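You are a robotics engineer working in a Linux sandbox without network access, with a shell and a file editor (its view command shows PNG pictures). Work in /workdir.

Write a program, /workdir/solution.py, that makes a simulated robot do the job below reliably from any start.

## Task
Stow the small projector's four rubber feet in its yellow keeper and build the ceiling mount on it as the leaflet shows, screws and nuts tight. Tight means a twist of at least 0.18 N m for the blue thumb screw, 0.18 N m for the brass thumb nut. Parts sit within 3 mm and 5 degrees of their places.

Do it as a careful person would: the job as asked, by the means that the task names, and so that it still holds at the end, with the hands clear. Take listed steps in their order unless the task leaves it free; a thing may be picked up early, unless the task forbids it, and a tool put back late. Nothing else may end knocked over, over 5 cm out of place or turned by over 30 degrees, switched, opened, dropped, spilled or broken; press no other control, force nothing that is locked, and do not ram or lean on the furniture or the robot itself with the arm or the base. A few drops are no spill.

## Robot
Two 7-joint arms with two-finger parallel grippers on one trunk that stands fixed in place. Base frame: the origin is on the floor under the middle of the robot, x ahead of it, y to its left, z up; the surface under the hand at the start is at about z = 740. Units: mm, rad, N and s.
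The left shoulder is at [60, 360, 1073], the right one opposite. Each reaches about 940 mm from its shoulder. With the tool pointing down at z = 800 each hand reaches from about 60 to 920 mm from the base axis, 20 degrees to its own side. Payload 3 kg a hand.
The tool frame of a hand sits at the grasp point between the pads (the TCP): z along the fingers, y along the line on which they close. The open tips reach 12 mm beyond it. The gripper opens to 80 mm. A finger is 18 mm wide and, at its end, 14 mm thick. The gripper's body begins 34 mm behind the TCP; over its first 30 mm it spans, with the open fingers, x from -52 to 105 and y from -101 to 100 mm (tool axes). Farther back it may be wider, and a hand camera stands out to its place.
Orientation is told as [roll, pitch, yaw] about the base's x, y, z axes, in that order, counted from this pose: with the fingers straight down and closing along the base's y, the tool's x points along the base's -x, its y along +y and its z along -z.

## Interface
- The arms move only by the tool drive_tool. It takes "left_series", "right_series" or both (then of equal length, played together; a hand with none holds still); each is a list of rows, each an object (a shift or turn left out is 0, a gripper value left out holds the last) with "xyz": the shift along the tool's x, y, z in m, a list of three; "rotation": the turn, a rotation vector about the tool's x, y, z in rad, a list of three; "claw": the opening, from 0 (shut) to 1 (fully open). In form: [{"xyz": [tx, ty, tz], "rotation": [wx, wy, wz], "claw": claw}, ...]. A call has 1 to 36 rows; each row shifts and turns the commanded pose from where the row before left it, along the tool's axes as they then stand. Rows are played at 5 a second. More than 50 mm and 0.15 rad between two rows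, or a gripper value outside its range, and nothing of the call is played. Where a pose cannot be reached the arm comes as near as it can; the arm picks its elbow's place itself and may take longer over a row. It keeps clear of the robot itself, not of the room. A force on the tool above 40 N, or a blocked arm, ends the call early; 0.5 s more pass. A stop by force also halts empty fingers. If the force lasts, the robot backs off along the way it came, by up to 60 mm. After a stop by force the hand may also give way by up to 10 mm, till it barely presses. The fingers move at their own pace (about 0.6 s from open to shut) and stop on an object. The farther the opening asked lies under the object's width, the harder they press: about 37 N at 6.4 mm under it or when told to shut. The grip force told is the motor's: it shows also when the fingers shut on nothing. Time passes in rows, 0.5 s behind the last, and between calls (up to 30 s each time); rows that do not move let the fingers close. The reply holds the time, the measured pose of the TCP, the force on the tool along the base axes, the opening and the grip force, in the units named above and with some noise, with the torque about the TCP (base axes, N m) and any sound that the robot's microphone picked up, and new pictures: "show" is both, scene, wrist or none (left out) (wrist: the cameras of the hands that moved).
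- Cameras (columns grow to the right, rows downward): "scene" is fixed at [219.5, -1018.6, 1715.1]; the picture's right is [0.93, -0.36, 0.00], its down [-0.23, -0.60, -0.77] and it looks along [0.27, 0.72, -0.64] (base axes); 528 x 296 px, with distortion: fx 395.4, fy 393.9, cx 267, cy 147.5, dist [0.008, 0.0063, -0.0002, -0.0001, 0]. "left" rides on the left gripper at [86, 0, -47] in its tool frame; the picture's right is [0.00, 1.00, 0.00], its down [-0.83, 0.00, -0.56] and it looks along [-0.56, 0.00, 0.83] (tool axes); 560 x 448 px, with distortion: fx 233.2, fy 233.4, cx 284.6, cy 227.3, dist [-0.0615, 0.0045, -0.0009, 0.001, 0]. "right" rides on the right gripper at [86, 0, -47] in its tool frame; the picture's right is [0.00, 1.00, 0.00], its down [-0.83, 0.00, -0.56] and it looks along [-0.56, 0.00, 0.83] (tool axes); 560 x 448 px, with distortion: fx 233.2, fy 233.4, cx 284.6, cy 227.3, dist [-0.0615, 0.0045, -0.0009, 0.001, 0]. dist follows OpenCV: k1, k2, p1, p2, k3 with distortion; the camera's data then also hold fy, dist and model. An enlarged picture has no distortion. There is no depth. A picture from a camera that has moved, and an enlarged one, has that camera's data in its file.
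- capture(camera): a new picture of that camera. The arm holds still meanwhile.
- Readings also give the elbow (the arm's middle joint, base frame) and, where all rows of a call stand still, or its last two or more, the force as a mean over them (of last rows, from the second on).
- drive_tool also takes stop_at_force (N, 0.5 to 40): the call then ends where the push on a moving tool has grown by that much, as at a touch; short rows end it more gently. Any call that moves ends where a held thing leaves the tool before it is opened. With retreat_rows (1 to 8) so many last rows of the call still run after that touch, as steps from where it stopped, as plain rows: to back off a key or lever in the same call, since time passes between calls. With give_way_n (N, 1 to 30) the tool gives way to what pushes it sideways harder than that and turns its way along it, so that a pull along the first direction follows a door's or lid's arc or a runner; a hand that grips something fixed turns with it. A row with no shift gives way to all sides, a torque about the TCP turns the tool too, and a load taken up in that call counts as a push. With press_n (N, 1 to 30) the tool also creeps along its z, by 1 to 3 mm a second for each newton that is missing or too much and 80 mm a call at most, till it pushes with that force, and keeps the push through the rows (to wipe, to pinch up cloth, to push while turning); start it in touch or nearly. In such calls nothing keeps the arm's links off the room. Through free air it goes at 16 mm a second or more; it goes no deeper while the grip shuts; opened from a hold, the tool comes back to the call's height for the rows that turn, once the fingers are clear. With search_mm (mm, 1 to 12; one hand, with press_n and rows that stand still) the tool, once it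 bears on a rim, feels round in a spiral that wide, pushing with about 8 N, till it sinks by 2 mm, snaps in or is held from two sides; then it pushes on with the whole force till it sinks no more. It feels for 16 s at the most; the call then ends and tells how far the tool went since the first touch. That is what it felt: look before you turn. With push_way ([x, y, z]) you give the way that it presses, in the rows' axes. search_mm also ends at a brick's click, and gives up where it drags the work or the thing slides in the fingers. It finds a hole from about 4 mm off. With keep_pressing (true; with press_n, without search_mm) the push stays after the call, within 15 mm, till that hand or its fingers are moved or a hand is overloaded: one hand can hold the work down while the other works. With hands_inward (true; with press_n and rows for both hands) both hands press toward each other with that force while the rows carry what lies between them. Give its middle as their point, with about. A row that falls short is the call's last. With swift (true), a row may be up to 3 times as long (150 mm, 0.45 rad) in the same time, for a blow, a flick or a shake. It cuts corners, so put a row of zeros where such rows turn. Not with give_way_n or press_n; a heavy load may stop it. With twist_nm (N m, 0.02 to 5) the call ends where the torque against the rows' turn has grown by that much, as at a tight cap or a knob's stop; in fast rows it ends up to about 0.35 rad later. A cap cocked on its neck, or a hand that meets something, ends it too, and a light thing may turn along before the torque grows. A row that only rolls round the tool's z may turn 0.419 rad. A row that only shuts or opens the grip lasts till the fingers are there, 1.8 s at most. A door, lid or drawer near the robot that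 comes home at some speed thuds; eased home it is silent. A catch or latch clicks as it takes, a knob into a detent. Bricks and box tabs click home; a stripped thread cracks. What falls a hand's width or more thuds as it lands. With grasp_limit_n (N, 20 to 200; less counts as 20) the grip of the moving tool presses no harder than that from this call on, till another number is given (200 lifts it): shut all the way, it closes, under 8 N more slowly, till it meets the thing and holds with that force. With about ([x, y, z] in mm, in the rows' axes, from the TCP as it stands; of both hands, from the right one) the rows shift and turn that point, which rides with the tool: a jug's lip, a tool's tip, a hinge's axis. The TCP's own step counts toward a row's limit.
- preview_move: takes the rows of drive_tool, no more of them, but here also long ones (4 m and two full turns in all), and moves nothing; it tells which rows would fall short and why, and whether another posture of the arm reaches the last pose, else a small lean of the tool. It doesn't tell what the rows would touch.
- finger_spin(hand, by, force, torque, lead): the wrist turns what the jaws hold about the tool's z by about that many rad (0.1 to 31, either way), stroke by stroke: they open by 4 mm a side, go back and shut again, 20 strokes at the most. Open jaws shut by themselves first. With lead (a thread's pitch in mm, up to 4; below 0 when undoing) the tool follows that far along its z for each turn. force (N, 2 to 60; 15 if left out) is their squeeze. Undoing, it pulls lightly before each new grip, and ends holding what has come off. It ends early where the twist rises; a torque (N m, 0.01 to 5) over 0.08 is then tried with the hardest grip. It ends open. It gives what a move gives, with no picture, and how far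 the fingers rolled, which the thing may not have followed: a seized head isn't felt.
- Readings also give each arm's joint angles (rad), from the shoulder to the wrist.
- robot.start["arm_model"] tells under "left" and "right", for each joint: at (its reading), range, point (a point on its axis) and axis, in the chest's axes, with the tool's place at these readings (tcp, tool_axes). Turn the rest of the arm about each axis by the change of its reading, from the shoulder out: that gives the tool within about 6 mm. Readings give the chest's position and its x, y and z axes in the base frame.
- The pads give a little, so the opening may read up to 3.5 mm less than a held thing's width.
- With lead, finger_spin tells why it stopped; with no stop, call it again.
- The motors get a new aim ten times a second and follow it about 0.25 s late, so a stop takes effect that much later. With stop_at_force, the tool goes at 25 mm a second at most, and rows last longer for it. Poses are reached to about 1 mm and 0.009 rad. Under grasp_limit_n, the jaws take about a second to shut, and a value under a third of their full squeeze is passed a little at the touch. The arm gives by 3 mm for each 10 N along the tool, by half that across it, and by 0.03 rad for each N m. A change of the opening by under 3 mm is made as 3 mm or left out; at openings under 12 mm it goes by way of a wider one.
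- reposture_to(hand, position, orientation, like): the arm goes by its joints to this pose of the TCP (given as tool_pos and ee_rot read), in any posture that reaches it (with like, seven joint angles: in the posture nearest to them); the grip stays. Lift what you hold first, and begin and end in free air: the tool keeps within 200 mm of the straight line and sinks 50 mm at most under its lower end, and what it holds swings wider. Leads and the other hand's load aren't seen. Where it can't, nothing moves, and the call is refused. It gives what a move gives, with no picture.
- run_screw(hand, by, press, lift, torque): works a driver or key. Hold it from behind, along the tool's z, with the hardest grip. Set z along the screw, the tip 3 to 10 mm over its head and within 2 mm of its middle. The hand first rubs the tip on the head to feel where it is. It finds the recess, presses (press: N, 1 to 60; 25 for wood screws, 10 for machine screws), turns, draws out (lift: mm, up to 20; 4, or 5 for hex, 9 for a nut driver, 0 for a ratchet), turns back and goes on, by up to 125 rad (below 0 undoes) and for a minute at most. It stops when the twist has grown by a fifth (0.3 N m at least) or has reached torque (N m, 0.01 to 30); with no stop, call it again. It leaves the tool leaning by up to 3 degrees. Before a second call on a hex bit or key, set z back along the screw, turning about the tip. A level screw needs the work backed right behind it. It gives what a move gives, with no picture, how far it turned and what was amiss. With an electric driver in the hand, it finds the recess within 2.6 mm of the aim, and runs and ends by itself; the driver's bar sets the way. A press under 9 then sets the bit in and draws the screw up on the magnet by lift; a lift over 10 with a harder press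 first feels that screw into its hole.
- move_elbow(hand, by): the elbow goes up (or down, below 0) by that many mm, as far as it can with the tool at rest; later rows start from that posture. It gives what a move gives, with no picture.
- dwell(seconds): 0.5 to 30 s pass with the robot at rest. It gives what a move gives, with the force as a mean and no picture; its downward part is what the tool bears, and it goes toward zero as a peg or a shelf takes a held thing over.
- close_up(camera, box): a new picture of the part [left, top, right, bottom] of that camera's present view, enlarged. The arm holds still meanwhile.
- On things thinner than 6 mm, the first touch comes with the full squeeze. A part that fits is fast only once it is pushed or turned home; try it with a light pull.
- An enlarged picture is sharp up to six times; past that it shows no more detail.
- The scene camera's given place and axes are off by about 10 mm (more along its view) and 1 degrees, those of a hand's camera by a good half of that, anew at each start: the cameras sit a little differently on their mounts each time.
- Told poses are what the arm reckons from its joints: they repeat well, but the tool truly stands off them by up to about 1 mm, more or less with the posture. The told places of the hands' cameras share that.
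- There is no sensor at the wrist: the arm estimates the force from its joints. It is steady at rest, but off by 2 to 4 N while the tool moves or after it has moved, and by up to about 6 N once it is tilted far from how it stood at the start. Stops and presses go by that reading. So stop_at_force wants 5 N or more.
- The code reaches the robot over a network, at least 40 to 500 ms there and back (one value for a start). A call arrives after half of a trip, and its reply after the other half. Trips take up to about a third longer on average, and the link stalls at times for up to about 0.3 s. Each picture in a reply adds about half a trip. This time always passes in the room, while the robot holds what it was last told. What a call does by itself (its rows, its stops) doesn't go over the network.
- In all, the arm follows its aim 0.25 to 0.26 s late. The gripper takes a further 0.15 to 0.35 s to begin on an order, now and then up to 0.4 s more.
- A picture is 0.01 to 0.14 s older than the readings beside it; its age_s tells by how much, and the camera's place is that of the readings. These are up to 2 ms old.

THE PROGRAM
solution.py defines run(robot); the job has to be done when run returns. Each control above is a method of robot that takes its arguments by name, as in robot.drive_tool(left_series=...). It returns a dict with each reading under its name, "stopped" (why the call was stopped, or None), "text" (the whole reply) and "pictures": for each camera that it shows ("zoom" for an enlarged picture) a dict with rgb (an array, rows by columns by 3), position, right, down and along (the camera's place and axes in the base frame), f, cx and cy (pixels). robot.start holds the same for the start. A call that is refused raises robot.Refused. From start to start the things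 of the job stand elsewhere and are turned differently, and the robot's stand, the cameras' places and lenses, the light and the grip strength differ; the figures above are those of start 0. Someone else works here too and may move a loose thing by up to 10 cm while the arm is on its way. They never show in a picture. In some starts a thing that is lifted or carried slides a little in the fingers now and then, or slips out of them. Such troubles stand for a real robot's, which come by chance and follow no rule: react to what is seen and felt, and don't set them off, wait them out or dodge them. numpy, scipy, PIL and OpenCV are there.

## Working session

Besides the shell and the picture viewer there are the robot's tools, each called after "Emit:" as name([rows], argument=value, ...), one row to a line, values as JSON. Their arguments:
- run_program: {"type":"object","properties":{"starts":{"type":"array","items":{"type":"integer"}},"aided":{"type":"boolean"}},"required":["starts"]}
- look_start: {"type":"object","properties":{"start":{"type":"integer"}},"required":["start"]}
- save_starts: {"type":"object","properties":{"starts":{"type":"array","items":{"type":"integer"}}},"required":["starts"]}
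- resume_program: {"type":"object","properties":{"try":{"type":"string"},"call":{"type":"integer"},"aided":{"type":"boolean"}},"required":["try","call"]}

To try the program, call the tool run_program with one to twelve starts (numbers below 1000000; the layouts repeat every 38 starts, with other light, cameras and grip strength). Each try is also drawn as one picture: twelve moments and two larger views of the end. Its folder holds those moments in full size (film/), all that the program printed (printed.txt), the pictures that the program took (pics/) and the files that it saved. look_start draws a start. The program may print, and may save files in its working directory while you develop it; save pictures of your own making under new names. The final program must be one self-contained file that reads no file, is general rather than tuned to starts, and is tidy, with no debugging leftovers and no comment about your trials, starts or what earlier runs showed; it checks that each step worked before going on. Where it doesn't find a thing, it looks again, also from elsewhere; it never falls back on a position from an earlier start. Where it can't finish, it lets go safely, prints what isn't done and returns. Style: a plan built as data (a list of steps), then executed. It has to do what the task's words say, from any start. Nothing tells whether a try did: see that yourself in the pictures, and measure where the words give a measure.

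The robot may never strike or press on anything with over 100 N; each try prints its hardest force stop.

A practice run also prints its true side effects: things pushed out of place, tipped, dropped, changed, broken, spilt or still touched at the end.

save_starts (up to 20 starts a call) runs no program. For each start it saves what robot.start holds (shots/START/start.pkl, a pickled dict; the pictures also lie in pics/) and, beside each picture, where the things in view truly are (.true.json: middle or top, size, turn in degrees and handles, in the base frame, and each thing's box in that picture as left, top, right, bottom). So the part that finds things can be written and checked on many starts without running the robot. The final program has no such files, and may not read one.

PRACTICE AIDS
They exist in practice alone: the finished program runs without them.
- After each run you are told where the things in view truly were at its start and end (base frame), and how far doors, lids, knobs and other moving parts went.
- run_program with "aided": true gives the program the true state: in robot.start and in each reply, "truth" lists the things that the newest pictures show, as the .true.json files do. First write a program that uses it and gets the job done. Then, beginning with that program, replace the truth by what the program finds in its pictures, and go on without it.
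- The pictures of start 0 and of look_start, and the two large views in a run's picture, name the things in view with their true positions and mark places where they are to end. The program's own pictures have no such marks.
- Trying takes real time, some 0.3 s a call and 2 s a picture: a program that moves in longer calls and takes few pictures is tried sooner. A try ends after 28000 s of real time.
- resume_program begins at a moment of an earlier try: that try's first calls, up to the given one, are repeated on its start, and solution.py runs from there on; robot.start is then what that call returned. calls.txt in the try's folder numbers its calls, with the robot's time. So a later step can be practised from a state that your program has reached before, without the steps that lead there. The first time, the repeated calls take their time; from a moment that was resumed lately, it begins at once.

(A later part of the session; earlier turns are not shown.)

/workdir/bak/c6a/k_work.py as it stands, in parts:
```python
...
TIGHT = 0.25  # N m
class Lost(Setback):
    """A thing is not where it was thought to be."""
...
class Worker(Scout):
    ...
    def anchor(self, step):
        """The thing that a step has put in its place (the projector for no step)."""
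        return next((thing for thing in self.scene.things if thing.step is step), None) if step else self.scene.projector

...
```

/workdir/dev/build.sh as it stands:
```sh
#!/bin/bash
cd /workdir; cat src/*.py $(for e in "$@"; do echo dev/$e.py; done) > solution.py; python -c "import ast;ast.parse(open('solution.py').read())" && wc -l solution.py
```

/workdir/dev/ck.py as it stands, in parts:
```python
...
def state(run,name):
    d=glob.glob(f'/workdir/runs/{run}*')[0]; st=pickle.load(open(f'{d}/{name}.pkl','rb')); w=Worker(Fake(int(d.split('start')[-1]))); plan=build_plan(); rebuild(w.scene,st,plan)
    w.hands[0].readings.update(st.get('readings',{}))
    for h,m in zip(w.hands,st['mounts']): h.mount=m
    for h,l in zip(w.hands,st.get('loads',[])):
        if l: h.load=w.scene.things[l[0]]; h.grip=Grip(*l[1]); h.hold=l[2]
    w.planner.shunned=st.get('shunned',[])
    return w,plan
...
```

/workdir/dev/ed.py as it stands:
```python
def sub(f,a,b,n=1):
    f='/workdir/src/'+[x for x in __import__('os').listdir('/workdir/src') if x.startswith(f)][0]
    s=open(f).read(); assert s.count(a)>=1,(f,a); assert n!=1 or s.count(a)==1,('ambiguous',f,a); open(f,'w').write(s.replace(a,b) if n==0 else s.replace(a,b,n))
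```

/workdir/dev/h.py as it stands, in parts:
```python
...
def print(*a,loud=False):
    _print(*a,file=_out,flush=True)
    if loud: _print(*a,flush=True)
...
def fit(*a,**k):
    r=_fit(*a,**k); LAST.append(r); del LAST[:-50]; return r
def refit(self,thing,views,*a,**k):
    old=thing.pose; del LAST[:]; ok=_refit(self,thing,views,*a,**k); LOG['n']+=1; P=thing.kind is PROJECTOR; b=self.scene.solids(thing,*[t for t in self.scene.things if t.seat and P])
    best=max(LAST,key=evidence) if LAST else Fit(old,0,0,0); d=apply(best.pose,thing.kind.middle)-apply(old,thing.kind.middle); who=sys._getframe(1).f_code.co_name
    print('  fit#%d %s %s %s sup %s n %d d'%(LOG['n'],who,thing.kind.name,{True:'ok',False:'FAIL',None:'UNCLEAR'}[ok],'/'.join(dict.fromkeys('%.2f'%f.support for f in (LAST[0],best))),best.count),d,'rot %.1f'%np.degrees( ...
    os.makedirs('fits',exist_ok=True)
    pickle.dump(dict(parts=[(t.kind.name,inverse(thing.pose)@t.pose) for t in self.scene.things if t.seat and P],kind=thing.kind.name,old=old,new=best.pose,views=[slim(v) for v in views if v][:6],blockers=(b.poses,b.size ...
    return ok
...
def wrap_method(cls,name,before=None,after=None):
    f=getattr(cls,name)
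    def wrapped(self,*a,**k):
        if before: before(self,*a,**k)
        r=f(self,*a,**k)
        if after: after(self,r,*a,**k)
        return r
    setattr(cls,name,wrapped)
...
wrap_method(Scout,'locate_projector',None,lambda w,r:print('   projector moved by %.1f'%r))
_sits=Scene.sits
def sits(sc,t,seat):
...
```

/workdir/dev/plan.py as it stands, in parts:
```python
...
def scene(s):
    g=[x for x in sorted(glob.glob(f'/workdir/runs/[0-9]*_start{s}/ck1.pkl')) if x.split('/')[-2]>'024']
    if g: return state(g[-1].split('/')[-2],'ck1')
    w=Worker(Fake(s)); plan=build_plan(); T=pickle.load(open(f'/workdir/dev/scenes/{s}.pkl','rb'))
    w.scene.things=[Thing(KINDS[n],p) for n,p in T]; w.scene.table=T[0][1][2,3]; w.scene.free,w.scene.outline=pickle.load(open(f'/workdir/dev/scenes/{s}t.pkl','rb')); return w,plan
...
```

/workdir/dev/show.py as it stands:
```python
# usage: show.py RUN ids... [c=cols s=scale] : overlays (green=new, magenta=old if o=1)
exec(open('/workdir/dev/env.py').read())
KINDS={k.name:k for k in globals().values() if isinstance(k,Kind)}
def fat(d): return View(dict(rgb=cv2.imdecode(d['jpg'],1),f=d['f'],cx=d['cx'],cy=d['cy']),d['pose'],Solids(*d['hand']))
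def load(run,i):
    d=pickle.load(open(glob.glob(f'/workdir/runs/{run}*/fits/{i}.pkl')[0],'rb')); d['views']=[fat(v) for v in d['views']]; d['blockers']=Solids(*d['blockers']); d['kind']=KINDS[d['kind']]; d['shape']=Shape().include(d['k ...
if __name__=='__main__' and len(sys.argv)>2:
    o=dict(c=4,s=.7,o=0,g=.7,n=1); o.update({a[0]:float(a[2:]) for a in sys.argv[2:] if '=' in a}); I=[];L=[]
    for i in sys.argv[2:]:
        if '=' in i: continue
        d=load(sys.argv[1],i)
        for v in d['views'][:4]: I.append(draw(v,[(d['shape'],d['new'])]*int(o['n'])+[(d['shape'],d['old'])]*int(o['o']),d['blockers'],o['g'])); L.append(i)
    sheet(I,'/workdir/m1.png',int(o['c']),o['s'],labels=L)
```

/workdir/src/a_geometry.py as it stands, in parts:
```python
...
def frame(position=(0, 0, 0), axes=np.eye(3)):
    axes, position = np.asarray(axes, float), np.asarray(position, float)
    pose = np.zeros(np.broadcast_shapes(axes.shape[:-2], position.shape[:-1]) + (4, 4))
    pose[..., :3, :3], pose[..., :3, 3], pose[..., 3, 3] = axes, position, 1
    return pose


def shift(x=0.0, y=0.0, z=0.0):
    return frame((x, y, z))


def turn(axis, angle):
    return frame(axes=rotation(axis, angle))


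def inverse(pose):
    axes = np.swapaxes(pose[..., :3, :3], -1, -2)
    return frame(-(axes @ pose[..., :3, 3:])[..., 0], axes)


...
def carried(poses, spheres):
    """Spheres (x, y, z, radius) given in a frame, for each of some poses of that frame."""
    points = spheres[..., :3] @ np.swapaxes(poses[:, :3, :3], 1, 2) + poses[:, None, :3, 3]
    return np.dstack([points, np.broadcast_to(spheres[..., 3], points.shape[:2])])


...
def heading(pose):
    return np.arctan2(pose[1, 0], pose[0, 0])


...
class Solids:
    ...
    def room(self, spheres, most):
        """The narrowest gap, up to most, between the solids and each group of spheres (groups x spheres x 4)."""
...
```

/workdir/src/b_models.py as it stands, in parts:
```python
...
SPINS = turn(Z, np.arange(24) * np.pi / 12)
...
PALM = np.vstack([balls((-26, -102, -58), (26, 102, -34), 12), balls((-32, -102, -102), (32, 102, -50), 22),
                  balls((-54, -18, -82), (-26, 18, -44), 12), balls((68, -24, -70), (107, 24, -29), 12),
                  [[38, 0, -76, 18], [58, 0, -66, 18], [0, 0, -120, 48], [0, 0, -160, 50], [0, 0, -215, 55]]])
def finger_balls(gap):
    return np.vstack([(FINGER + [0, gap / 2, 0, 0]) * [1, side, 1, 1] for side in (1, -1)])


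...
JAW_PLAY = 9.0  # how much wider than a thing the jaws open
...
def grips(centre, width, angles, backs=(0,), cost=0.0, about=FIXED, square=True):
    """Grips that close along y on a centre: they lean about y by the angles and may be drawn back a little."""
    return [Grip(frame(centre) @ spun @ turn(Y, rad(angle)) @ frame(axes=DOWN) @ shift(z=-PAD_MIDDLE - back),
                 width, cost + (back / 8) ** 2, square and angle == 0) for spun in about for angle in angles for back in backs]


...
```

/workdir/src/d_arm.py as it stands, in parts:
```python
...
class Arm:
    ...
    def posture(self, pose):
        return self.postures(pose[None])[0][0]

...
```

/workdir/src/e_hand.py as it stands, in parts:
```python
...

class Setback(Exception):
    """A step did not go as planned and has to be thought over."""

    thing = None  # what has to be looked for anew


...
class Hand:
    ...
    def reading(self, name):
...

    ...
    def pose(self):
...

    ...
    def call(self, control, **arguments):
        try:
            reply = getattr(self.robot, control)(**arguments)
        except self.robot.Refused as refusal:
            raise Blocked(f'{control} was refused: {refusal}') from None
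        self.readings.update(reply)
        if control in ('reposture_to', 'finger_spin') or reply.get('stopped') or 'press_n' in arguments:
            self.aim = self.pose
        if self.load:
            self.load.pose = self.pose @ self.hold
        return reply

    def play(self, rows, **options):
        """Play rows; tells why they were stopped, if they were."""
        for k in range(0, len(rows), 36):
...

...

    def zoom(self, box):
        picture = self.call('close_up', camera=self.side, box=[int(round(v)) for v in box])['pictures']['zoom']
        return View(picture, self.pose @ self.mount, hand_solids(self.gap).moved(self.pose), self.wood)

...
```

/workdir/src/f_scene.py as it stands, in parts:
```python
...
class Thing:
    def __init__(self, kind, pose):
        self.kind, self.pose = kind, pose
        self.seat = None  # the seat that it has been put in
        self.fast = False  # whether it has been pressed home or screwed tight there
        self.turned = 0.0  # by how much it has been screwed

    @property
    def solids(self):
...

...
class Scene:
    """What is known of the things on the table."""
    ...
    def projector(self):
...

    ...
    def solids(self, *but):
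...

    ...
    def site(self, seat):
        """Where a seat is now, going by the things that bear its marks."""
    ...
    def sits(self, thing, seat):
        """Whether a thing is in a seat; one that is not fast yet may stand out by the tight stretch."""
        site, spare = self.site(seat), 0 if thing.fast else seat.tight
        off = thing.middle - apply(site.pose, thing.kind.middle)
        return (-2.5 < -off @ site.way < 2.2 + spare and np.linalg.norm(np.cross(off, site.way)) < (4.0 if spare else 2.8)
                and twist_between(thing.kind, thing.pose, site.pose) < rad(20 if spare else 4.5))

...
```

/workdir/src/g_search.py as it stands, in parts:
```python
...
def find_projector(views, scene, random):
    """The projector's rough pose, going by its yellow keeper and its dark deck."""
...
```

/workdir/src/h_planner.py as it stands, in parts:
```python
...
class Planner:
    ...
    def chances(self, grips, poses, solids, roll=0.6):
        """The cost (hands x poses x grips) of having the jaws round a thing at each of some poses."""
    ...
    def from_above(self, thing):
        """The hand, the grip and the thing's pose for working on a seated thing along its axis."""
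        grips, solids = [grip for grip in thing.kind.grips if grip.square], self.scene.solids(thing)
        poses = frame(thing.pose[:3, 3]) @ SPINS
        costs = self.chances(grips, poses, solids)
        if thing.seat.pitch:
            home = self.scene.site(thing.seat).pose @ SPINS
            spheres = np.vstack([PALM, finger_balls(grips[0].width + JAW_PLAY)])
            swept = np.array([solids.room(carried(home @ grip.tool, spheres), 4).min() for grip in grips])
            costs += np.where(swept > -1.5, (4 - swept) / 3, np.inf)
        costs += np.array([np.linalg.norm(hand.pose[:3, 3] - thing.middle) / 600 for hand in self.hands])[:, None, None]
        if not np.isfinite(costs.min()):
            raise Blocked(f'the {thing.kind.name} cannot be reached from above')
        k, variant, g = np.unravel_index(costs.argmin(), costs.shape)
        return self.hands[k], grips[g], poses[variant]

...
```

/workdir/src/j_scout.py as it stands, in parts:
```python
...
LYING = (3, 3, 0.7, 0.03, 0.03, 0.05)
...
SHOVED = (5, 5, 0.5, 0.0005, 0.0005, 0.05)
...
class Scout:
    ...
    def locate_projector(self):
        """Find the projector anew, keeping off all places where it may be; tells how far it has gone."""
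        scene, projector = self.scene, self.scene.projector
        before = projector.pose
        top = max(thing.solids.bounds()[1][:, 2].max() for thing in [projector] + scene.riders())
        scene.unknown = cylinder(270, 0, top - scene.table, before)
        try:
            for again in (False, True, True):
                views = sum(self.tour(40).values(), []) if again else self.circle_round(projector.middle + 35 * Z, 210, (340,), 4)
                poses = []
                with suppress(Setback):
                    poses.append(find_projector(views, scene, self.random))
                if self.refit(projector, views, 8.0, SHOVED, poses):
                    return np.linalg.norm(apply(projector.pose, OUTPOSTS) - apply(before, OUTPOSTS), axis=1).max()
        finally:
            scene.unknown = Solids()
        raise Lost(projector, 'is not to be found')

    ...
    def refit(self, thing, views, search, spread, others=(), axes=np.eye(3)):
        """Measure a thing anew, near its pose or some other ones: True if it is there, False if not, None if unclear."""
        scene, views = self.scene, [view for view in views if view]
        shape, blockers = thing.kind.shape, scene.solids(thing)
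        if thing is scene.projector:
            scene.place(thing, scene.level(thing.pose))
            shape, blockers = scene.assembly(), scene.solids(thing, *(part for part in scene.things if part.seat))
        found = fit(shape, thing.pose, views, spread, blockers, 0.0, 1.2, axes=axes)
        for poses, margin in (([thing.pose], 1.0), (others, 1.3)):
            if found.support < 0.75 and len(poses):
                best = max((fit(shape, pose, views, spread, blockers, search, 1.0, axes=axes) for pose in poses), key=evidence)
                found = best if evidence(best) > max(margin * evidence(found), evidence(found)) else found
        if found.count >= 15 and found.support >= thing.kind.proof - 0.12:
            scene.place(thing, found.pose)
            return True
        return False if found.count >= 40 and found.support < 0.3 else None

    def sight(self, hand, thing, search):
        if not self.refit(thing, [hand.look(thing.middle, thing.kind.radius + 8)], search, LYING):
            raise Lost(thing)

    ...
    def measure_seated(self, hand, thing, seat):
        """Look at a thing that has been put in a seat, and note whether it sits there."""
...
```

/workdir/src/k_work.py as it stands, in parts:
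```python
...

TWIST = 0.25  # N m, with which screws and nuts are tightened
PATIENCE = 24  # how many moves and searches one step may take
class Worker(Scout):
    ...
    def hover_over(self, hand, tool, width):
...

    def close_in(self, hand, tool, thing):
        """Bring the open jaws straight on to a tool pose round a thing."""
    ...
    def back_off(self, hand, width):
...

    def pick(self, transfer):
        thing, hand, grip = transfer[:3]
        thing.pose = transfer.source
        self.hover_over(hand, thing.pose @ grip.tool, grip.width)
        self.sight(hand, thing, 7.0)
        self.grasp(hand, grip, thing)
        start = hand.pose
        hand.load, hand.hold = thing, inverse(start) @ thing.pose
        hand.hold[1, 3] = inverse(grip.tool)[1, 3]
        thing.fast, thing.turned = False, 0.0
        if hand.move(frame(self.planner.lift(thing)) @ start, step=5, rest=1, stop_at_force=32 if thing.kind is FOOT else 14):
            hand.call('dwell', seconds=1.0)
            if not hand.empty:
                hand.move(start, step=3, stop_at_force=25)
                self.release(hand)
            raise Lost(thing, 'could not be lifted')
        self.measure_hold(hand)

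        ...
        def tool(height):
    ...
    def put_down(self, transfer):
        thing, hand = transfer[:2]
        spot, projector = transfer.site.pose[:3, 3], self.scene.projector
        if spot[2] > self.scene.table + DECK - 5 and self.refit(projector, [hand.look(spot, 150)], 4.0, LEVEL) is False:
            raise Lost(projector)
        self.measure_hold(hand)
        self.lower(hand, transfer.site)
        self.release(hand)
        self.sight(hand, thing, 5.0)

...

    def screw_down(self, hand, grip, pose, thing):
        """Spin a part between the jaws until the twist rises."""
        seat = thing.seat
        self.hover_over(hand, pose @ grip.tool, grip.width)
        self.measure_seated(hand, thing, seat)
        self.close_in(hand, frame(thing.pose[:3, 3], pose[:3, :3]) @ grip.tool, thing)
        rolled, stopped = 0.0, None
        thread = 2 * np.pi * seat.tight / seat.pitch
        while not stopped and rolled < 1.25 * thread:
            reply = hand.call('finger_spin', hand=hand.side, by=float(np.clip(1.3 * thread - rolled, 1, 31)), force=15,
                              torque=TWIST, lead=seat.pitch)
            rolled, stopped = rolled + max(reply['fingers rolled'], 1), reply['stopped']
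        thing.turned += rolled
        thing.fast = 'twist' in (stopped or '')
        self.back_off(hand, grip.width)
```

```bash
cd /workdir
cp -r src bak/c7a; python - <<'E'
exec(open('/workdir/dev/ed.py').read())
s=open('src/k_work.py').read(); i=s.index('    def screw_down')
s=s[:i]+'''    def screw_down(self, hand, grip, pose, thing):
        """Turn a part stroke by stroke, until the twist that it bears is measured to be enough."""
        seat, wound = thing.seat, grip.tool @ turn(Z, -STROKE / 2)
        self.hover_over(hand, pose @ wound, grip.width)
        self.measure_seated(hand, thing, seat)
        self.close_in(hand, frame(thing.pose[:3, 3], pose[:3, :3]) @ wound, thing)
        lead, out = seat.pitch * STROKE / (2 * np.pi), thing.pose[2, 3] - self.scene.site(seat).pose[2, 3]
        hand.grip, twist = grip, 0.0
        try:
            for k in range(int(seat.tight / lead) + 10):
                readings = 6 if twist > 0.7 * TIGHT else 1
                twist = hand.stroke(thing, readings, lead * (k * lead < out))
                thing.fast = readings > 1 and twist >= TIGHT
                if thing.fast:
                    break
        finally:
            self.back_off(hand, grip.width)


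'''
s=s.replace("TWIST = 0.25  # N m, with which screws and nuts are tightened","TIGHT = 0.18  # N m, for screws and nuts alike")
s=s.replace("        thing.fast, thing.turned = False, 0.0\n","        thing.fast = False\n")
open('src/k_work.py','w').write(s)
sub('f',"        self.turned = 0.0  # by how much it has been screwed\n","")
sub('e',"    def zoom(self, box):",'''    def stroke(self, thing, readings, feed):
        """Grip a thing and roll, then open, roll back and feed along z; gives the mean of some readings of the twist."""
        def rolls(angle):
            count = int(np.ceil(abs(angle) / 0.419))
            return [{'rotation': [0, 0, angle / count]}] * count

        twists = []
        for k in range(readings):
            if self.play([{'claw': 0}] * (k == 0) + rolls(STROKE / readings)) or not self.fits:
                raise Lost(thing, 'could not be turned')
            twists.append(-self.reading('ft_torque') @ self.pose[:3, 2])
        if self.play([{'claw': (self.grip.width + JAW_PLAY) / 80}] + rolls(-STROKE) + [{'xyz': [0, 0, feed / 1000]}]):
            raise Lost(thing, 'or something else was in the way of the fingers')
        self.aim = self.aim @ shift(z=feed)
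        return np.mean(twists)

    def zoom(self, box):''')
sub('e',"control in ('reposture_to', 'finger_spin') or","control == 'reposture_to' or")
sub('e',"class Setback(Exception):","STROKE = 1.25  # how far the wrist rolls at a time to turn a screw or nut\n\n\nclass Setback(Exception):")
sub('h','''        poses = frame(thing.pose[:3, 3]) @ SPINS
        costs = self.chances(grips, poses, solids)
        if thing.seat.pitch:
            home = self.scene.site(thing.seat).pose @ SPINS
            spheres = np.vstack([PALM, finger_balls(grips[0].width + JAW_PLAY)])
            swept = np.array([solids.room(carried(home @ grip.tool, spheres), 4).min() for grip in grips])
            costs += np.where(swept > -1.5, (4 - swept) / 3, np.inf)
''','''        poses = frame(thing.pose[:3, 3]) @ SPINS
        costs = self.chances(grips, frame(self.scene.site(thing.seat).pose[:3, 3]) @ SPINS, solids)
        if thing.seat.pitch:  # the hand has to be able to roll both ways
            costs = np.max([np.roll(costs, k, 1) for k in range(-3, 4)], 0)
''')
s=open('dev/h.py').read()
s=s.replace("_sits=Scene.sits","""TW=[]
def a_stroke(h,r,thing,n,feed): TW.append('%s%d/%d'%('*'*(n>1),100*r,100*h.reading('ft_torque')[2]))
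wrap_method(Hand,'stroke',None,a_stroke)
def a_back(w,h,width):
    if TW: print('   strokes',len(TW),*TW,h.reading('ft_force')); del TW[:]
wrap_method(Worker,'back_off',a_back)
_sits=Scene.sits""")
open('dev/h.py','w').write(s)
E
cat > dev/t.py <<'E'
exec(open('/workdir/dev/ck.py').read())
for run in ('025_start4','025_start0','025_start11','025_start21'):
  for k in (20,27):
    w,plan=state(run,'ck%d'%k)
    for st in plan[k:k+(4 if k==20 else 2)]:
        t=w.scene.anchor(st.seat); h,g,p=w.planner.from_above(t); tool=p@g.tool
        print(run,st.seat.name,h.side,g.tool[2,3],'%.0f'%np.degrees(heading(inverse(w.scene.projector.pose)@tool)),h.arm.posture(tool@turn(Z,-.63))[[3,6]],h.arm.posture(tool@turn(Z,.63))[[3,6]])
E
python dev/t.py
```

```text
025_start4 thumb screw 1 in its socket right 16.4 88 [ 1.91 -1.42] [ 1.91 -0.21]
025_start4 thumb screw 2 in its socket right 16.4 103 [ 1.45 -1.52] [ 1.45 -0.31]
025_start4 thumb screw 3 in its socket left 16.4 -62 [ 1.49 -0.15] [ 1.49 -1.36]
025_start4 thumb screw 4 in its socket left 16.4 -77 [ 1.11 -0.22] [ 1.11 -1.45]
025_start4 thumb nut 1 on its stud left 17.4 -2 [2.04 1.09] [ 2.04 -0.14]
025_start4 thumb nut 2 on its stud left 17.4 -2 [1.58 0.99] [ 1.58 -0.23]
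025_start0 thumb screw 1 in its socket right 16.4 74 [ 2.07 -1.32] [ 2.07 -0.11]
025_start0 thumb screw 2 in its socket right 16.4 89 [ 1.72 -1.37] [ 1.72 -0.17]
025_start0 thumb screw 3 in its socket left 16.4 -76 [ 1.15 -0.29] [ 1.15 -1.51]
025_start0 thumb screw 4 in its socket right 16.4 74 [ 1.1 -1.5] [ 1.1  -0.28]
025_start0 thumb nut 1 on its stud left 17.4 -1 [1.77 1.21] [ 1.77 -0.01]
025_start0 thumb nut 2 on its stud left 14.9 179 [ 1.22 -1.95] [ 1.22 -3.17]
025_start11 thumb screw 1 in its socket left 16.4 135 [ 1.12 -0.11] [ 1.12 -1.33]
025_start11 thumb screw 2 in its socket left 16.4 120 [ 0.92 -0.18] [ 0.92 -1.42]
025_start11 thumb screw 3 in its socket left 16.4 120 [ 2.06 -0.05] [ 2.05 -1.27]
025_start11 thumb screw 4 in its socket left 16.4 135 [ 2.15 -0.07] [ 2.15 -1.29]
025_start11 thumb nut 1 on its stud right 17.4 1 [ 0.87 -2.91] [ 0.87 -1.66]
025_start11 thumb nut 2 on its stud right 14.9 -179 [1.45 0.36] [1.45 1.57]
025_start21 thumb screw 1 in its socket right 16.4 177 [ 1.43 -1.48] [ 1.43 -0.27]
025_start21 thumb screw 2 in its socket left 16.4 12 [ 1.94 -0.21] [ 1.94 -1.42]
025_start21 thumb screw 3 in its socket right 16.4 147 [ 0.98 -1.36] [ 0.98 -0.12]
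025_start21 thumb screw 4 in its socket right 16.4 162 [ 1.84 -1.49] [ 1.84 -0.29]
025_start21 thumb nut 1 on its stud right 17.4 177 [ 1.12 -1.62] [ 1.13 -0.39]
025_start21 thumb nut 2 on its stud right 17.4 177 [ 1.42 -1.74] [ 1.43 -0.51]
```

```bash
cd /workdir && cat > dev/t.py <<'E'
exec(open('/workdir/dev/ck.py').read())
import re
for run in ('025_start4','025_start0','025_start21','025_start11'):
    ids=[int(m) for m in re.findall(r'fit#(\d+) locate_projector',open(glob.glob(f'runs/{run}/log.txt')[0]).read())][:7]
    for i in ids:
        d=load(run,i); V=d['views']
        if len(V)>4: continue
        for v in V: v.wood=pickle.load(open(f'runs/{run}/fits/{i}.pkl','rb'))['views'][0]['wood']
        others=d['a'][2]; out=[]
        for name,p0 in (('old',d['old']),('rough',others[0] if others else None)):
            if p0 is None: continue
            t=time.time(); p=p0
            for search,reach in ((14,5),(4,2.5),(0,1.0)):
                f=fit(d['shape'],p,V,SHOVED,d['blockers'],search,reach); p=f.pose
            out.append('%s %s %.1f -> %.2f %s %.1f (%.1fs)'%(name,(p0[:2,3]-d['old'][:2,3]).round(),np.degrees(heading(inverse(d['old'])@p0)),f.support,(p[:2,3]-d['old'][:2,3]).round(),np.degrees(heading(inverse(d['old'])@p)),time.time()-t))
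        print(run,i,d['ok'],*out)
E
python dev/t.py
```

```text
025_start4 199 None old [0. 0.] 0.0 -> 0.69 [-1. 19.] -1.6 (0.8s) rough [-18.  22.] -1.7 -> 0.69 [-1. 19.] -1.6 (0.7s)
025_start4 202 False old [0. 0.] 0.0 -> 0.68 [-1. 19.] -1.7 (0.8s) rough [-18.  22.] -1.6 -> 0.68 [-1. 19.] -1.7 (0.8s)
025_start4 205 True old [0. 0.] 0.0 -> 0.69 [-1. 19.] -1.7 (0.8s) rough [-16.  22.] -1.6 -> 0.69 [-1. 19.] -1.7 (0.7s)
025_start0 192 True old [0. 0.] -0.0 -> 0.73 [ 0. -1.] -0.2 (0.8s) rough [-16.   3.] 0.9 -> 0.73 [ 0. -1.] -0.2 (0.7s)
025_start0 197 True old [0. 0.] -0.0 -> 0.65 [ 7. 12.] -1.7 (0.8s) rough [24. 15.] -2.6 -> 0.65 [ 7. 12.] -1.7 (0.7s)
025_start0 202 None old [0. 0.] -0.0 -> 0.67 [ 8. 14.] -1.0 (0.8s) rough [-10.  17.] -1.6 -> 0.67 [ 8. 14.] -1.0 (0.7s)
025_start0 205 True old [0. 0.] -0.0 -> 0.67 [ 8. 14.] -1.0 (0.8s) rough [-9. 17.] -0.0 -> 0.67 [ 8. 14.] -1.0 (0.7s)
025_start0 210 False old [0. 0.] -0.0 -> 0.70 [ 1. 17.] -2.1 (0.8s) rough [-18.  22.] -3.1 -> 0.70 [ 1. 17.] -2.1 (0.7s)
025_start21 6 True old [0. 0.] 0.0 -> 0.68 [5. 2.] 1.9 (0.5s) rough [5. 1.] 1.8 -> 0.68 [5. 2.] 1.9 (0.4s)
025_start21 197 True old [0. 0.] -0.0 -> 0.20 [5. 3.] -1.1 (0.9s) rough [39.  2.] -5.8 -> 0.67 [31. 14.] -3.1 (0.7s)
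025_start21 202 True old [0. 0.] -0.0 -> 0.24 [12. -2.] 2.2 (0.8s) rough [18. 11.] 9.3 -> 0.65 [20. -4.] 7.8 (0.7s)
025_start21 207 None old [0. 0.] 0.0 -> 0.16 [7. 2.] 1.5 (0.8s) rough [33. 19.] 5.6 -> 0.64 [35.  8.] 2.5 (0.7s)
025_start21 210 None old [0. 0.] 0.0 -> 0.19 [ 8. -1.] -0.2 (0.8s) rough [33. 17.] 6.5 -> 0.63 [35.  7.] 2.4 (0.7s)
025_start11 6 True old [0. 0.] -0.0 -> 0.65 [3. 3.] 0.3 (0.5s) rough [4. 4.] 0.5 -> 0.65 [3. 3.] 0.4 (0.4s)
025_start11 215 None old [0. 0.] -0.0 -> 0.20 [-1. -1.] -0.2 (0.8s) rough [  4. -31.] 0.8 -> 0.70 [-11. -24.] -0.4 (0.7s)
025_start11 218 False old [0. 0.] -0.0 -> 0.26 [ -5. -15.] 1.2 (0.7s) rough [  5. -31.] 0.7 -> 0.70 [-11. -24.] -0.4 (0.7s)
```

```bash
cd /workdir && python - <<'E'
exec(open('/workdir/dev/ed.py').read())
sub('j','''        found = fit(shape, thing.pose, views, spread, blockers, 0.0, 1.2, axes=axes)
''','''
        def sought(pose):
            for radius, reach in [(search, 5.0), (4.0, 2.5), (0.0, 1.0)] if search > 10 else [(search, 1.0)]:
                result = fit(shape, pose, views, spread, blockers, radius, reach, axes=axes)
                pose = result.pose
            return result

        found = fit(shape, thing.pose, views, spread, blockers, 0.0, 1.2, axes=axes)
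''')
sub('j',"best = max((fit(shape, pose, views, spread, blockers, search, 1.0, axes=axes) for pose in poses), key=evidence)","best = max(map(sought, poses), key=evidence)")
sub('j',"""                    poses.append(find_projector(views, scene, self.random))
                if self.refit(projector, views, 8.0, SHOVED, poses):""","""                    poses = find_projector(views, scene, self.random) @ frame(np.outer([0, -25, 25], X))
                if self.refit(projector, views, 14.0, SHOVED, poses):""")
E
for s in 4 0 11; do echo "--- $s"; sed '/STEP 27 /,$d' runs/025_start$s/log.txt | grep -B7 -A7 SETBACK | sed 's/thumb //; s/mount //; s/  */ /g; s/\[ /[/g; s/ ok sup//' | cut -c1-170; done
```

```text
--- 4
 sits True out 0.52 aside 0.57 angle 0.4
 fit#40 measure_seated rubber foot 0.91 n 53 d [0.64 0.17 0.03] rot 0.0
== checkpoint step 10 call 260 t 337.8 cpu 43
STEP 10 place spacer 1 in its socket
 sits False out -89.80 aside 233.92 angle 0.3
 transfer spacer right [725. -136. 749.] -> [557. 27. 830.] final lean [0, 0] w 16.7 cpu 44
 fit#41 sight spacer 0.45/0.85 n 173 d [1.29 1.84 0.83] rot 0.2
 SETBACK sb1 call 269: the spacer was not between the jaws as planned @ place>pick>grasp
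 fit#42 look_about disc 0.85 n 1063 d [-0.07 0.78 0.75] rot 0.1
 fit#43 look_about screw tray 0.75 n 1452 d [-0.14 -0.23 1.12] rot 0.1
 fit#44 look_about screw 0.76 n 1071 d [-0.22 0.1 0.65] rot 0.7
 find#13 spacer x1 4v 1s 0.73(752,-42,750 0°)
 sits False out -87.78 aside 341.08 angle 0.5
 transfer spacer right [535. -173. 758.] -> [557. 27. 830.] final lean [0, 0] w 16.7 cpu 45
 fit#45 sight spacer 0.50/0.88 n 173 d [1.08 0.23 0.77] rot 0.4
--
 transfer screw left [450. 46. 753.] -> [376. 118. 754.] STOP lean [7, 0] w 25.8 cpu 54
 fit#115 sight screw 0.71 n 263 d [-0.54 0.06 0.31] rot 0.5
 gap 23.9
 fit#116 measure_hold screw 0.72 n 239 d [-0.49 0.02 0.4 ] rot 0.6
 fit#117 measure_hold screw 0.76 n 236 d [-0.03 0.09 0.07] rot 0.3
 lowered NO TOUCH [-0.35 0.99 -0.31] [1.5 -1.1 6. ]
 fit#118 sight screw FAIL sup 0.16/0.23 n 263 d [1.8 1.98 -0.18] rot 0.6
 SETBACK sb2 call 489: the screw is not seen where it should be @ place>put_down>sight
 find#14 screw x1 4v 1s 0.75(380,124,752 90°)
 sits False out -94.87 aside 338.23 angle 89.6
 transfer screw left [380. 124. 753.] -> [751. 177. 849.] final lean [16, 74] w 25.8 cpu 56
 fit#119 sight screw 0.77 n 157 d [-0.35 0.72 0.18] rot 0.7
 gap 23.9
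 fit#120 measure_hold screw 0.81 n 96 d [0.49 -0.64 0.71] rot 0.8
 fit#121 measure_projector projector 0.69/0.78 n 545 d [2.12 0.7 -0.22] rot 0.0
--
 transfer screw right [472. -14. 752.] -> [389. 107. 754.] STOP lean [4, 0] w 41.3 cpu 59
 fit#128 sight screw 0.48/0.65 n 216 d [2.46 1.21 0.23] rot 0.9
 gap 40.7
 fit#129 measure_hold screw 0.40/0.81 n 239 d [-0.73 -1.01 2.26] rot 0.8
 fit#130 measure_hold screw 0.81 n 239 d [-0.36 -0.39 0.41] rot 0.2
 lowered touch [0.11 -0.65 1.73] [-0.4 -0.9 1. ]
 fit#131 sight screw UNCLEAR sup 0.33/0.44 n 217 d [5.28 3.13 0.33] rot 1.1
 SETBACK sb3 call 544: the screw is not seen where it should be @ place>put_down>sight
 find#15 screw x1 4v 1s 0.74(399,110,752 90°)
 sits False out -93.85 aside 367.07 angle 90.6
 transfer screw right [399. 110. 753.] -> [758. 34. 849.] final lean [45, 44] w 25.8 cpu 61
 fit#132 sight screw 0.82 n 263 d [0.64 0.89 1.2 ] rot 0.9
 gap 23.9
 fit#133 measure_hold screw 0.78 n 228 d [-0.07 0.36 0.93] rot 0.8
 fit#134 measure_projector projector 0.78 n 501 d [-0.59 -1.25 0.31] rot 0.2
--- 0
 fit#187 measure_site arm 0.73 n 99 d [0.04 -0.05 0.01] rot 0.0
 fit#188 measure_hold nut 0.73 n 162 d [-0.02 0.06 0.07] rot 0.6
 lowered touch [0.02 -0.37 0.1 ] [1.4 -0.8 0. ]
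 fit#189 measure_projector projector 0.59/0.58 n 324 d [0.75 0.32 0.2 ] rot 0.2
 fit#190 measure_site arm 0.81 n 45 d [-0.61 -0.86 -0. ] rot 0.1
 fit#191 measure_seated nut 0.77 n 152 d [0.02 0.24 2.82] rot 1.3
 sits False out 8.82 aside 0.25 angle 1.3
 SETBACK sb1 call 649: the nut does not sit in its place @ place>install>measure_seated
 fit#192 locate_projector projector 0.73 n 950 d [0.04 -0.68 0.39] rot 0.2
 projector moved by 1.1
 find#12 nut x1 4v 1s 0.78(728,3,865 2°)
 sits True out 6.92 aside 0.86 angle 2.9
== checkpoint step 27 call 677 t 1387.6 cpu 66
--- 11
 transfer nut right [725. -199. 753.] -> [390. 7. 752.] STOP lean [6, 0] w 26.4 cpu 62
 fit#199 sight nut 0.67 n 212 d [-0.1 0.64 0.71] rot 2.1
 gap 25.6
 fit#200 measure_hold nut 0.60 n 214 d [-0.74 0.07 0.14] rot 2.0
 fit#201 measure_hold nut 0.64 n 215 d [-0.01 -0.32 0.14] rot 1.4
 lowered touch [-0.07 0.02 2.1 ] [-1.2 -1.4 6.1]
 fit#202 sight nut FAIL sup 0.15 n 217 d [-0.47 1.23 0.03] rot 0.3
 SETBACK sb1 call 707: the nut is not seen where it should be @ place>put_down>sight
 find#12 nut x1 4v 1s 0.73(403,16,753 88°)
 sits False out -105.37 aside 231.84 angle 88.8
 transfer nut right [403. 16. 753.] -> [620. 97. 851.] final lean [43, 44] w 26.4 cpu 64
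 fit#203 sight nut 0.80 n 198 d [0.17 -0.01 0.51] rot 1.5
 gap 25.6
 fit#204 measure_hold nut 0.73 n 207 d [-0.14 -0.44 -0.2 ] rot 0.7
 fit#205 measure_projector projector 0.49/0.66 n 421 d [-0.26 0.17 1.12] rot 0.2
```

```bash
cd /workdir && python - <<'E'
exec(open('/workdir/dev/ed.py').read())
sub('f',"0 if thing.fast else seat.tight","0 if thing.fast else 1.3 * seat.tight")
sub('k',"self.sight(hand, thing, 5.0)","self.sight(hand, thing, 16.0)")
sub('j',"thing.kind.radius + 8)], search, LYING)","thing.kind.radius + search)], search, LYING)")
E
bash dev/build.sh h
```

```text
2509 solution.py
```

Emit:
run_program(starts=[1,9,24,31])

```text
start 1: the program ran to its end; ended at 1801 s after 1363 calls; force stops 1, the hardest at 40 N; side effects: none; picture: runs/031_start1/film.png
truly, at the start (base frame, mm): small projector middle [627.0, 5.0, 787.0], turned -90.0 degrees; rubber foot middle [565.0, 104.0, 838.0], turned -90.0 degrees; rubber foot middle [709.0, 105.0, 838.0], turned -90.0 degrees; rubber foot middle [566.0, -96.0, 838.0], turned -90.0 degrees; rubber foot middle [710.0, -95.0, 838.0], turned -90.0 degrees; white spacer middle [770.0, -119.0, 749.0], turned -173.0 degrees; white spacer middle [558.0, -157.0, 749.0], turned 108.0 degrees; white spacer middle [476.0, -206.0, 749.0], turned -3.0 degrees; white spacer middle [561.0, -405.0, 749.0], turned -168.0 degrees; mount arm middle [661.0, 327.0, 762.0], turned 103.0 degrees; mount arm middle [624.0, 222.0, 764.0], turned -74.0 degrees; mount disc middle [904.0, -364.0, 764.0], turned 151.0 degrees; drop post middle [861.0, 305.0, 784.0], turned 146.0 degrees; red locking pin middle [601.0, -337.0, 764.0], turned -90.0 degrees; blue thumb screw middle [735.0, -426.0,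 753.0], turned -21.0 degrees; blue thumb screw middle [510.0, -367.0, 753.0], turned 147.0 degrees
truly, at the end (base frame, mm): small projector middle [598.0, -24.0, 787.0], turned -92.0 degrees; rubber foot middle [527.0, -4.0, 831.0], turned -62.0 degrees; rubber foot middle [528.0, 32.0, 831.0], turned -77.0 degrees; rubber foot middle [525.0, -76.0, 831.0], turned -122.0 degrees; rubber foot middle [526.0, -40.0, 831.0], turned -107.0 degrees; white spacer middle [541.0, 77.0, 838.0], turned 6.0 degrees; white spacer middle [533.0, -122.0, 838.0], turned 15.0 degrees; white spacer middle [677.0, -127.0, 838.0], turned -107.0 degrees; mount arm middle [611.0, 53.0, 846.0], turned 88.0 degrees; mount arm middle [605.0, -103.0, 846.0], turned -92.0 degrees; mount disc middle [608.0, -23.0, 872.0], turned 88.0 degrees; drop post middle [608.0, -23.0, 895.0], turned 88.0 degrees; red locking pin middle [390.0, -254.0, 749.0], turned 121.0 degrees; blue thumb screw middle [677.0, -127.0, 846.0], turned -100.0 degrees; blue thumb screw middle [533.0, -122.0, 846.0], turned -118.0 degrees; blue thumb screw middle [540.0, 78.0, 846.0], turned 97.0 degrees
ENOUGH at 30 t 1801 cpu 152 | pull | pull | pull | 30:right arm finds no clear path | 30:right arm finds no clear path | 30:right arm finds no clear path | 30:right arm finds no clear path | 30:right arm finds no clear path (9 events)

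start 9: the program ran to its end; ended at 719 s after 532 calls; force stops 0; side effects: none; picture: runs/031_start9/film.png
truly, at the start (base frame, mm): small projector middle [669.0, 89.0, 787.0], turned -86.0 degrees; rubber foot middle [601.0, 185.0, 838.0], turned -86.0 degrees; rubber foot middle [745.0, 195.0, 838.0], turned -86.0 degrees; rubber foot middle [615.0, -15.0, 838.0], turned -86.0 degrees; rubber foot middle [759.0, -4.0, 838.0], turned -86.0 degrees; white spacer middle [737.0, -323.0, 749.0], turned -165.0 degrees; white spacer middle [601.0, -313.0, 749.0], turned -102.0 degrees; white spacer middle [434.0, -234.0, 749.0], turned 134.0 degrees; white spacer middle [457.0, 82.0, 749.0], turned -172.0 degrees; mount arm middle [444.0, 420.0, 753.0], turned 101.0 degrees; mount arm middle [547.0, 303.0, 764.0], turned -75.0 degrees; mount disc middle [774.0, -171.0, 764.0], turned -91.0 degrees; drop post middle [894.0, 383.0, 784.0], turned 33.0 degrees; red locking pin middle [551.0, -237.0, 764.0], turned -90.0 degrees; blue thumb screw middle [496.0, -39.0, 753.0], turned -47.0 degrees; blue thumb screw middle [540.0, -149.0, 757.0], turned 30.0 degrees
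truly, at the end (base frame, mm): small projector middle [668.0, 89.0, 787.0], turned -86.0 degrees; rubber foot middle [596.0, 102.0, 831.0], turned -70.0 degrees; rubber foot middle [593.0, 138.0, 831.0], turned -71.0 degrees; rubber foot middle [599.0, 66.0, 831.0], turned -41.0 degrees; rubber foot middle [601.0, 30.0, 831.0], turned -101.0 degrees; white spacer middle [615.0, -15.0, 838.0], turned -80.0 degrees; white spacer middle [756.0, -3.0, 839.0], turned 68.0 degrees; white spacer middle [600.0, 185.0, 838.0], turned 143.0 degrees; mount arm middle [676.0, 167.0, 847.0], turned 96.0 degrees; mount arm middle [676.0, 28.0, 844.0], turned -71.0 degrees; mount disc middle [774.0, -171.0, 764.0], turned -91.0 degrees; drop post middle [894.0, 383.0, 784.0], turned 33.0 degrees; red locking pin middle [551.0, -237.0, 764.0], turned -90.0 degrees; blue thumb screw middle [752.0, 267.0, 749.0], turned 146.0 degrees; blue thumb screw middle [639.0, -59.0, 761.0], turned -82.0 degrees; blue thumb screw middle [615.0, -15.0, 849.0], turned -45.0 degrees
ENOUGH at 19 t 719 cpu 446 | 17:thumb screw did not go in | 17:thumb screw did not go in | 17:thumb screw is not seen where it should be | 19:no way is found to make room | 19:no way is found to make room | 19:no way is found to make room | 19:no way is found to make room | 19:no way is found to make room (15 events)

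start 24: the program ran to its end; ended at 1283 s after 954 calls; force stops 0; side effects: none; picture: runs/031_start24/film.png
truly, at the start (base frame, mm): small projector middle [585.0, 167.0, 787.0], turned 92.0 degrees; rubber foot middle [650.0, 70.0, 838.0], turned 92.0 degrees; rubber foot middle [506.0, 64.0, 838.0], turned 92.0 degrees; rubber foot middle [642.0, 270.0, 838.0], turned 92.0 degrees; rubber foot middle [498.0, 264.0, 838.0], turned 92.0 degrees; white spacer middle [664.0, -228.0, 749.0], turned -42.0 degrees; white spacer middle [742.0, 186.0, 749.0], turned 21.0 degrees; white spacer middle [682.0, -16.0, 748.0], turned -98.0 degrees; white spacer middle [746.0, 104.0, 749.0], turned -32.0 degrees; mount arm middle [576.0, 528.0, 757.0], turned -136.0 degrees; mount arm middle [544.0, 363.0, 758.0], turned 93.0 degrees; mount disc middle [849.0, -149.0, 764.0], turned 146.0 degrees; drop post middle [773.0, 322.0, 784.0], turned 115.0 degrees; red locking pin middle [547.0, -133.0, 764.0], turned -92.0 degrees; blue thumb screw middle [796.0, 235.0, 753.0], turned 158.0 degrees; blue thumb screw middle [803.0, 65.0, 753.0], turned -157.0 degrees
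truly, at the end (base frame, mm): small projector middle [574.0, 178.0, 787.0], turned 91.0 degrees; rubber foot middle [646.0, 162.0, 831.0], turned 121.0 degrees; rubber foot middle [645.0, 198.0, 831.0], turned 136.0 degrees; rubber foot middle [647.0, 126.0, 831.0], turned 107.0 degrees; rubber foot middle [644.0, 234.0, 831.0], turned 106.0 degrees; white spacer middle [489.0, 276.0, 838.0], turned -24.0 degrees; white spacer middle [638.0, 80.0, 838.0], turned 94.0 degrees; white spacer middle [494.0, 77.0, 838.0], turned 68.0 degrees; white spacer middle [633.0, 280.0, 838.0], turned 115.0 degrees; mount arm middle [561.0, 254.0, 847.0], turned 90.0 degrees; mount arm middle [565.0, 100.0, 846.0], turned -89.0 degrees; mount disc middle [849.0, -149.0, 764.0], turned 146.0 degrees; drop post middle [331.0, -60.0, 784.0], turned 60.0 degrees; red locking pin middle [547.0, -133.0, 764.0], turned -92.0 degrees; blue thumb screw middle [637.0, 80.0, 849.0], turned -104.0 degrees; blue thumb screw middle [493.0, 76.0, 849.0], turned -162.0 degrees
ENOUGH at 21 t 1283 cpu 101 | pull | 20:no clear way down (2 events)

start 31: the program ran to its end; ended at 1084 s after 668 calls; force stops 2, the hardest at 68 N; side effects: none; picture: runs/031_start31/film.png
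truly, at the start (base frame, mm): small projector middle [687.0, -22.0, 787.0], turned -87.0 degrees; rubber foot middle [620.0, 75.0, 838.0], turned -87.0 degrees; rubber foot middle [764.0, 83.0, 838.0], turned -87.0 degrees; rubber foot middle [631.0, -125.0, 838.0], turned -87.0 degrees; rubber foot middle [774.0, -117.0, 838.0], turned -87.0 degrees; white spacer middle [533.0, 13.0, 749.0], turned -53.0 degrees; white spacer middle [807.0, -247.0, 749.0], turned 32.0 degrees; white spacer middle [501.0, -152.0, 749.0], turned -164.0 degrees; white spacer middle [730.0, -424.0, 749.0], turned -172.0 degrees; mount arm middle [599.0, 275.0, 764.0], turned 71.0 degrees; mount arm middle [552.0, 199.0, 762.0], turned -110.0 degrees; mount disc middle [925.0, -359.0, 764.0], turned 105.0 degrees; drop post middle [759.0, 174.0, 784.0], turned -87.0 degrees; red locking pin middle [601.0, -337.0, 764.0], turned -90.0 degrees; blue thumb screw middle [664.0, -441.0, 753.0], turned -50.0 degrees; blue thumb screw middle [770.0, -199.0, 753.0], turned -149.0 degrees
truly, at the end (base frame, mm): small projector middle [664.0, 6.0, 787.0], turned -81.0 degrees; rubber foot middle [585.0, 47.0, 830.0], turned -51.0 degrees; rubber foot middle [602.0, -59.0, 831.0], turned -140.0 degrees; rubber foot middle [591.0, 12.0, 830.0], turned -96.0 degrees; rubber foot middle [597.0, -24.0, 831.0], turned -96.0 degrees; white spacer middle [729.0, 118.0, 838.0], turned -89.0 degrees; white spacer middle [588.0, 95.0, 838.0], turned 79.0 degrees; white spacer middle [762.0, -79.0, 838.0], turned -170.0 degrees; white spacer middle [620.0, -102.0, 838.0], turned -112.0 degrees; mount arm middle [662.0, 85.0, 846.0], turned 99.0 degrees; mount arm middle [688.0, -69.0, 846.0],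 turned -81.0 degrees; mount disc middle [925.0, -359.0, 764.0], turned 105.0 degrees; drop post middle [345.0, -181.0, 784.0], turned -90.0 degrees; red locking pin middle [601.0, -337.0, 764.0], turned -90.0 degrees; blue thumb screw middle [762.0, -79.0, 849.0], turned -84.0 degrees; blue thumb screw middle [587.0, 95.0, 849.0], turned -73.0 degrees
ENOUGH at 19 t 1084 cpu 423 | 10:spacer was not between jaws as planned | pull | 18:thumb screw could not be lifted | pull | pull | pull | 19:no way is found to make room | 19:no way is found to make room (14 events)
```

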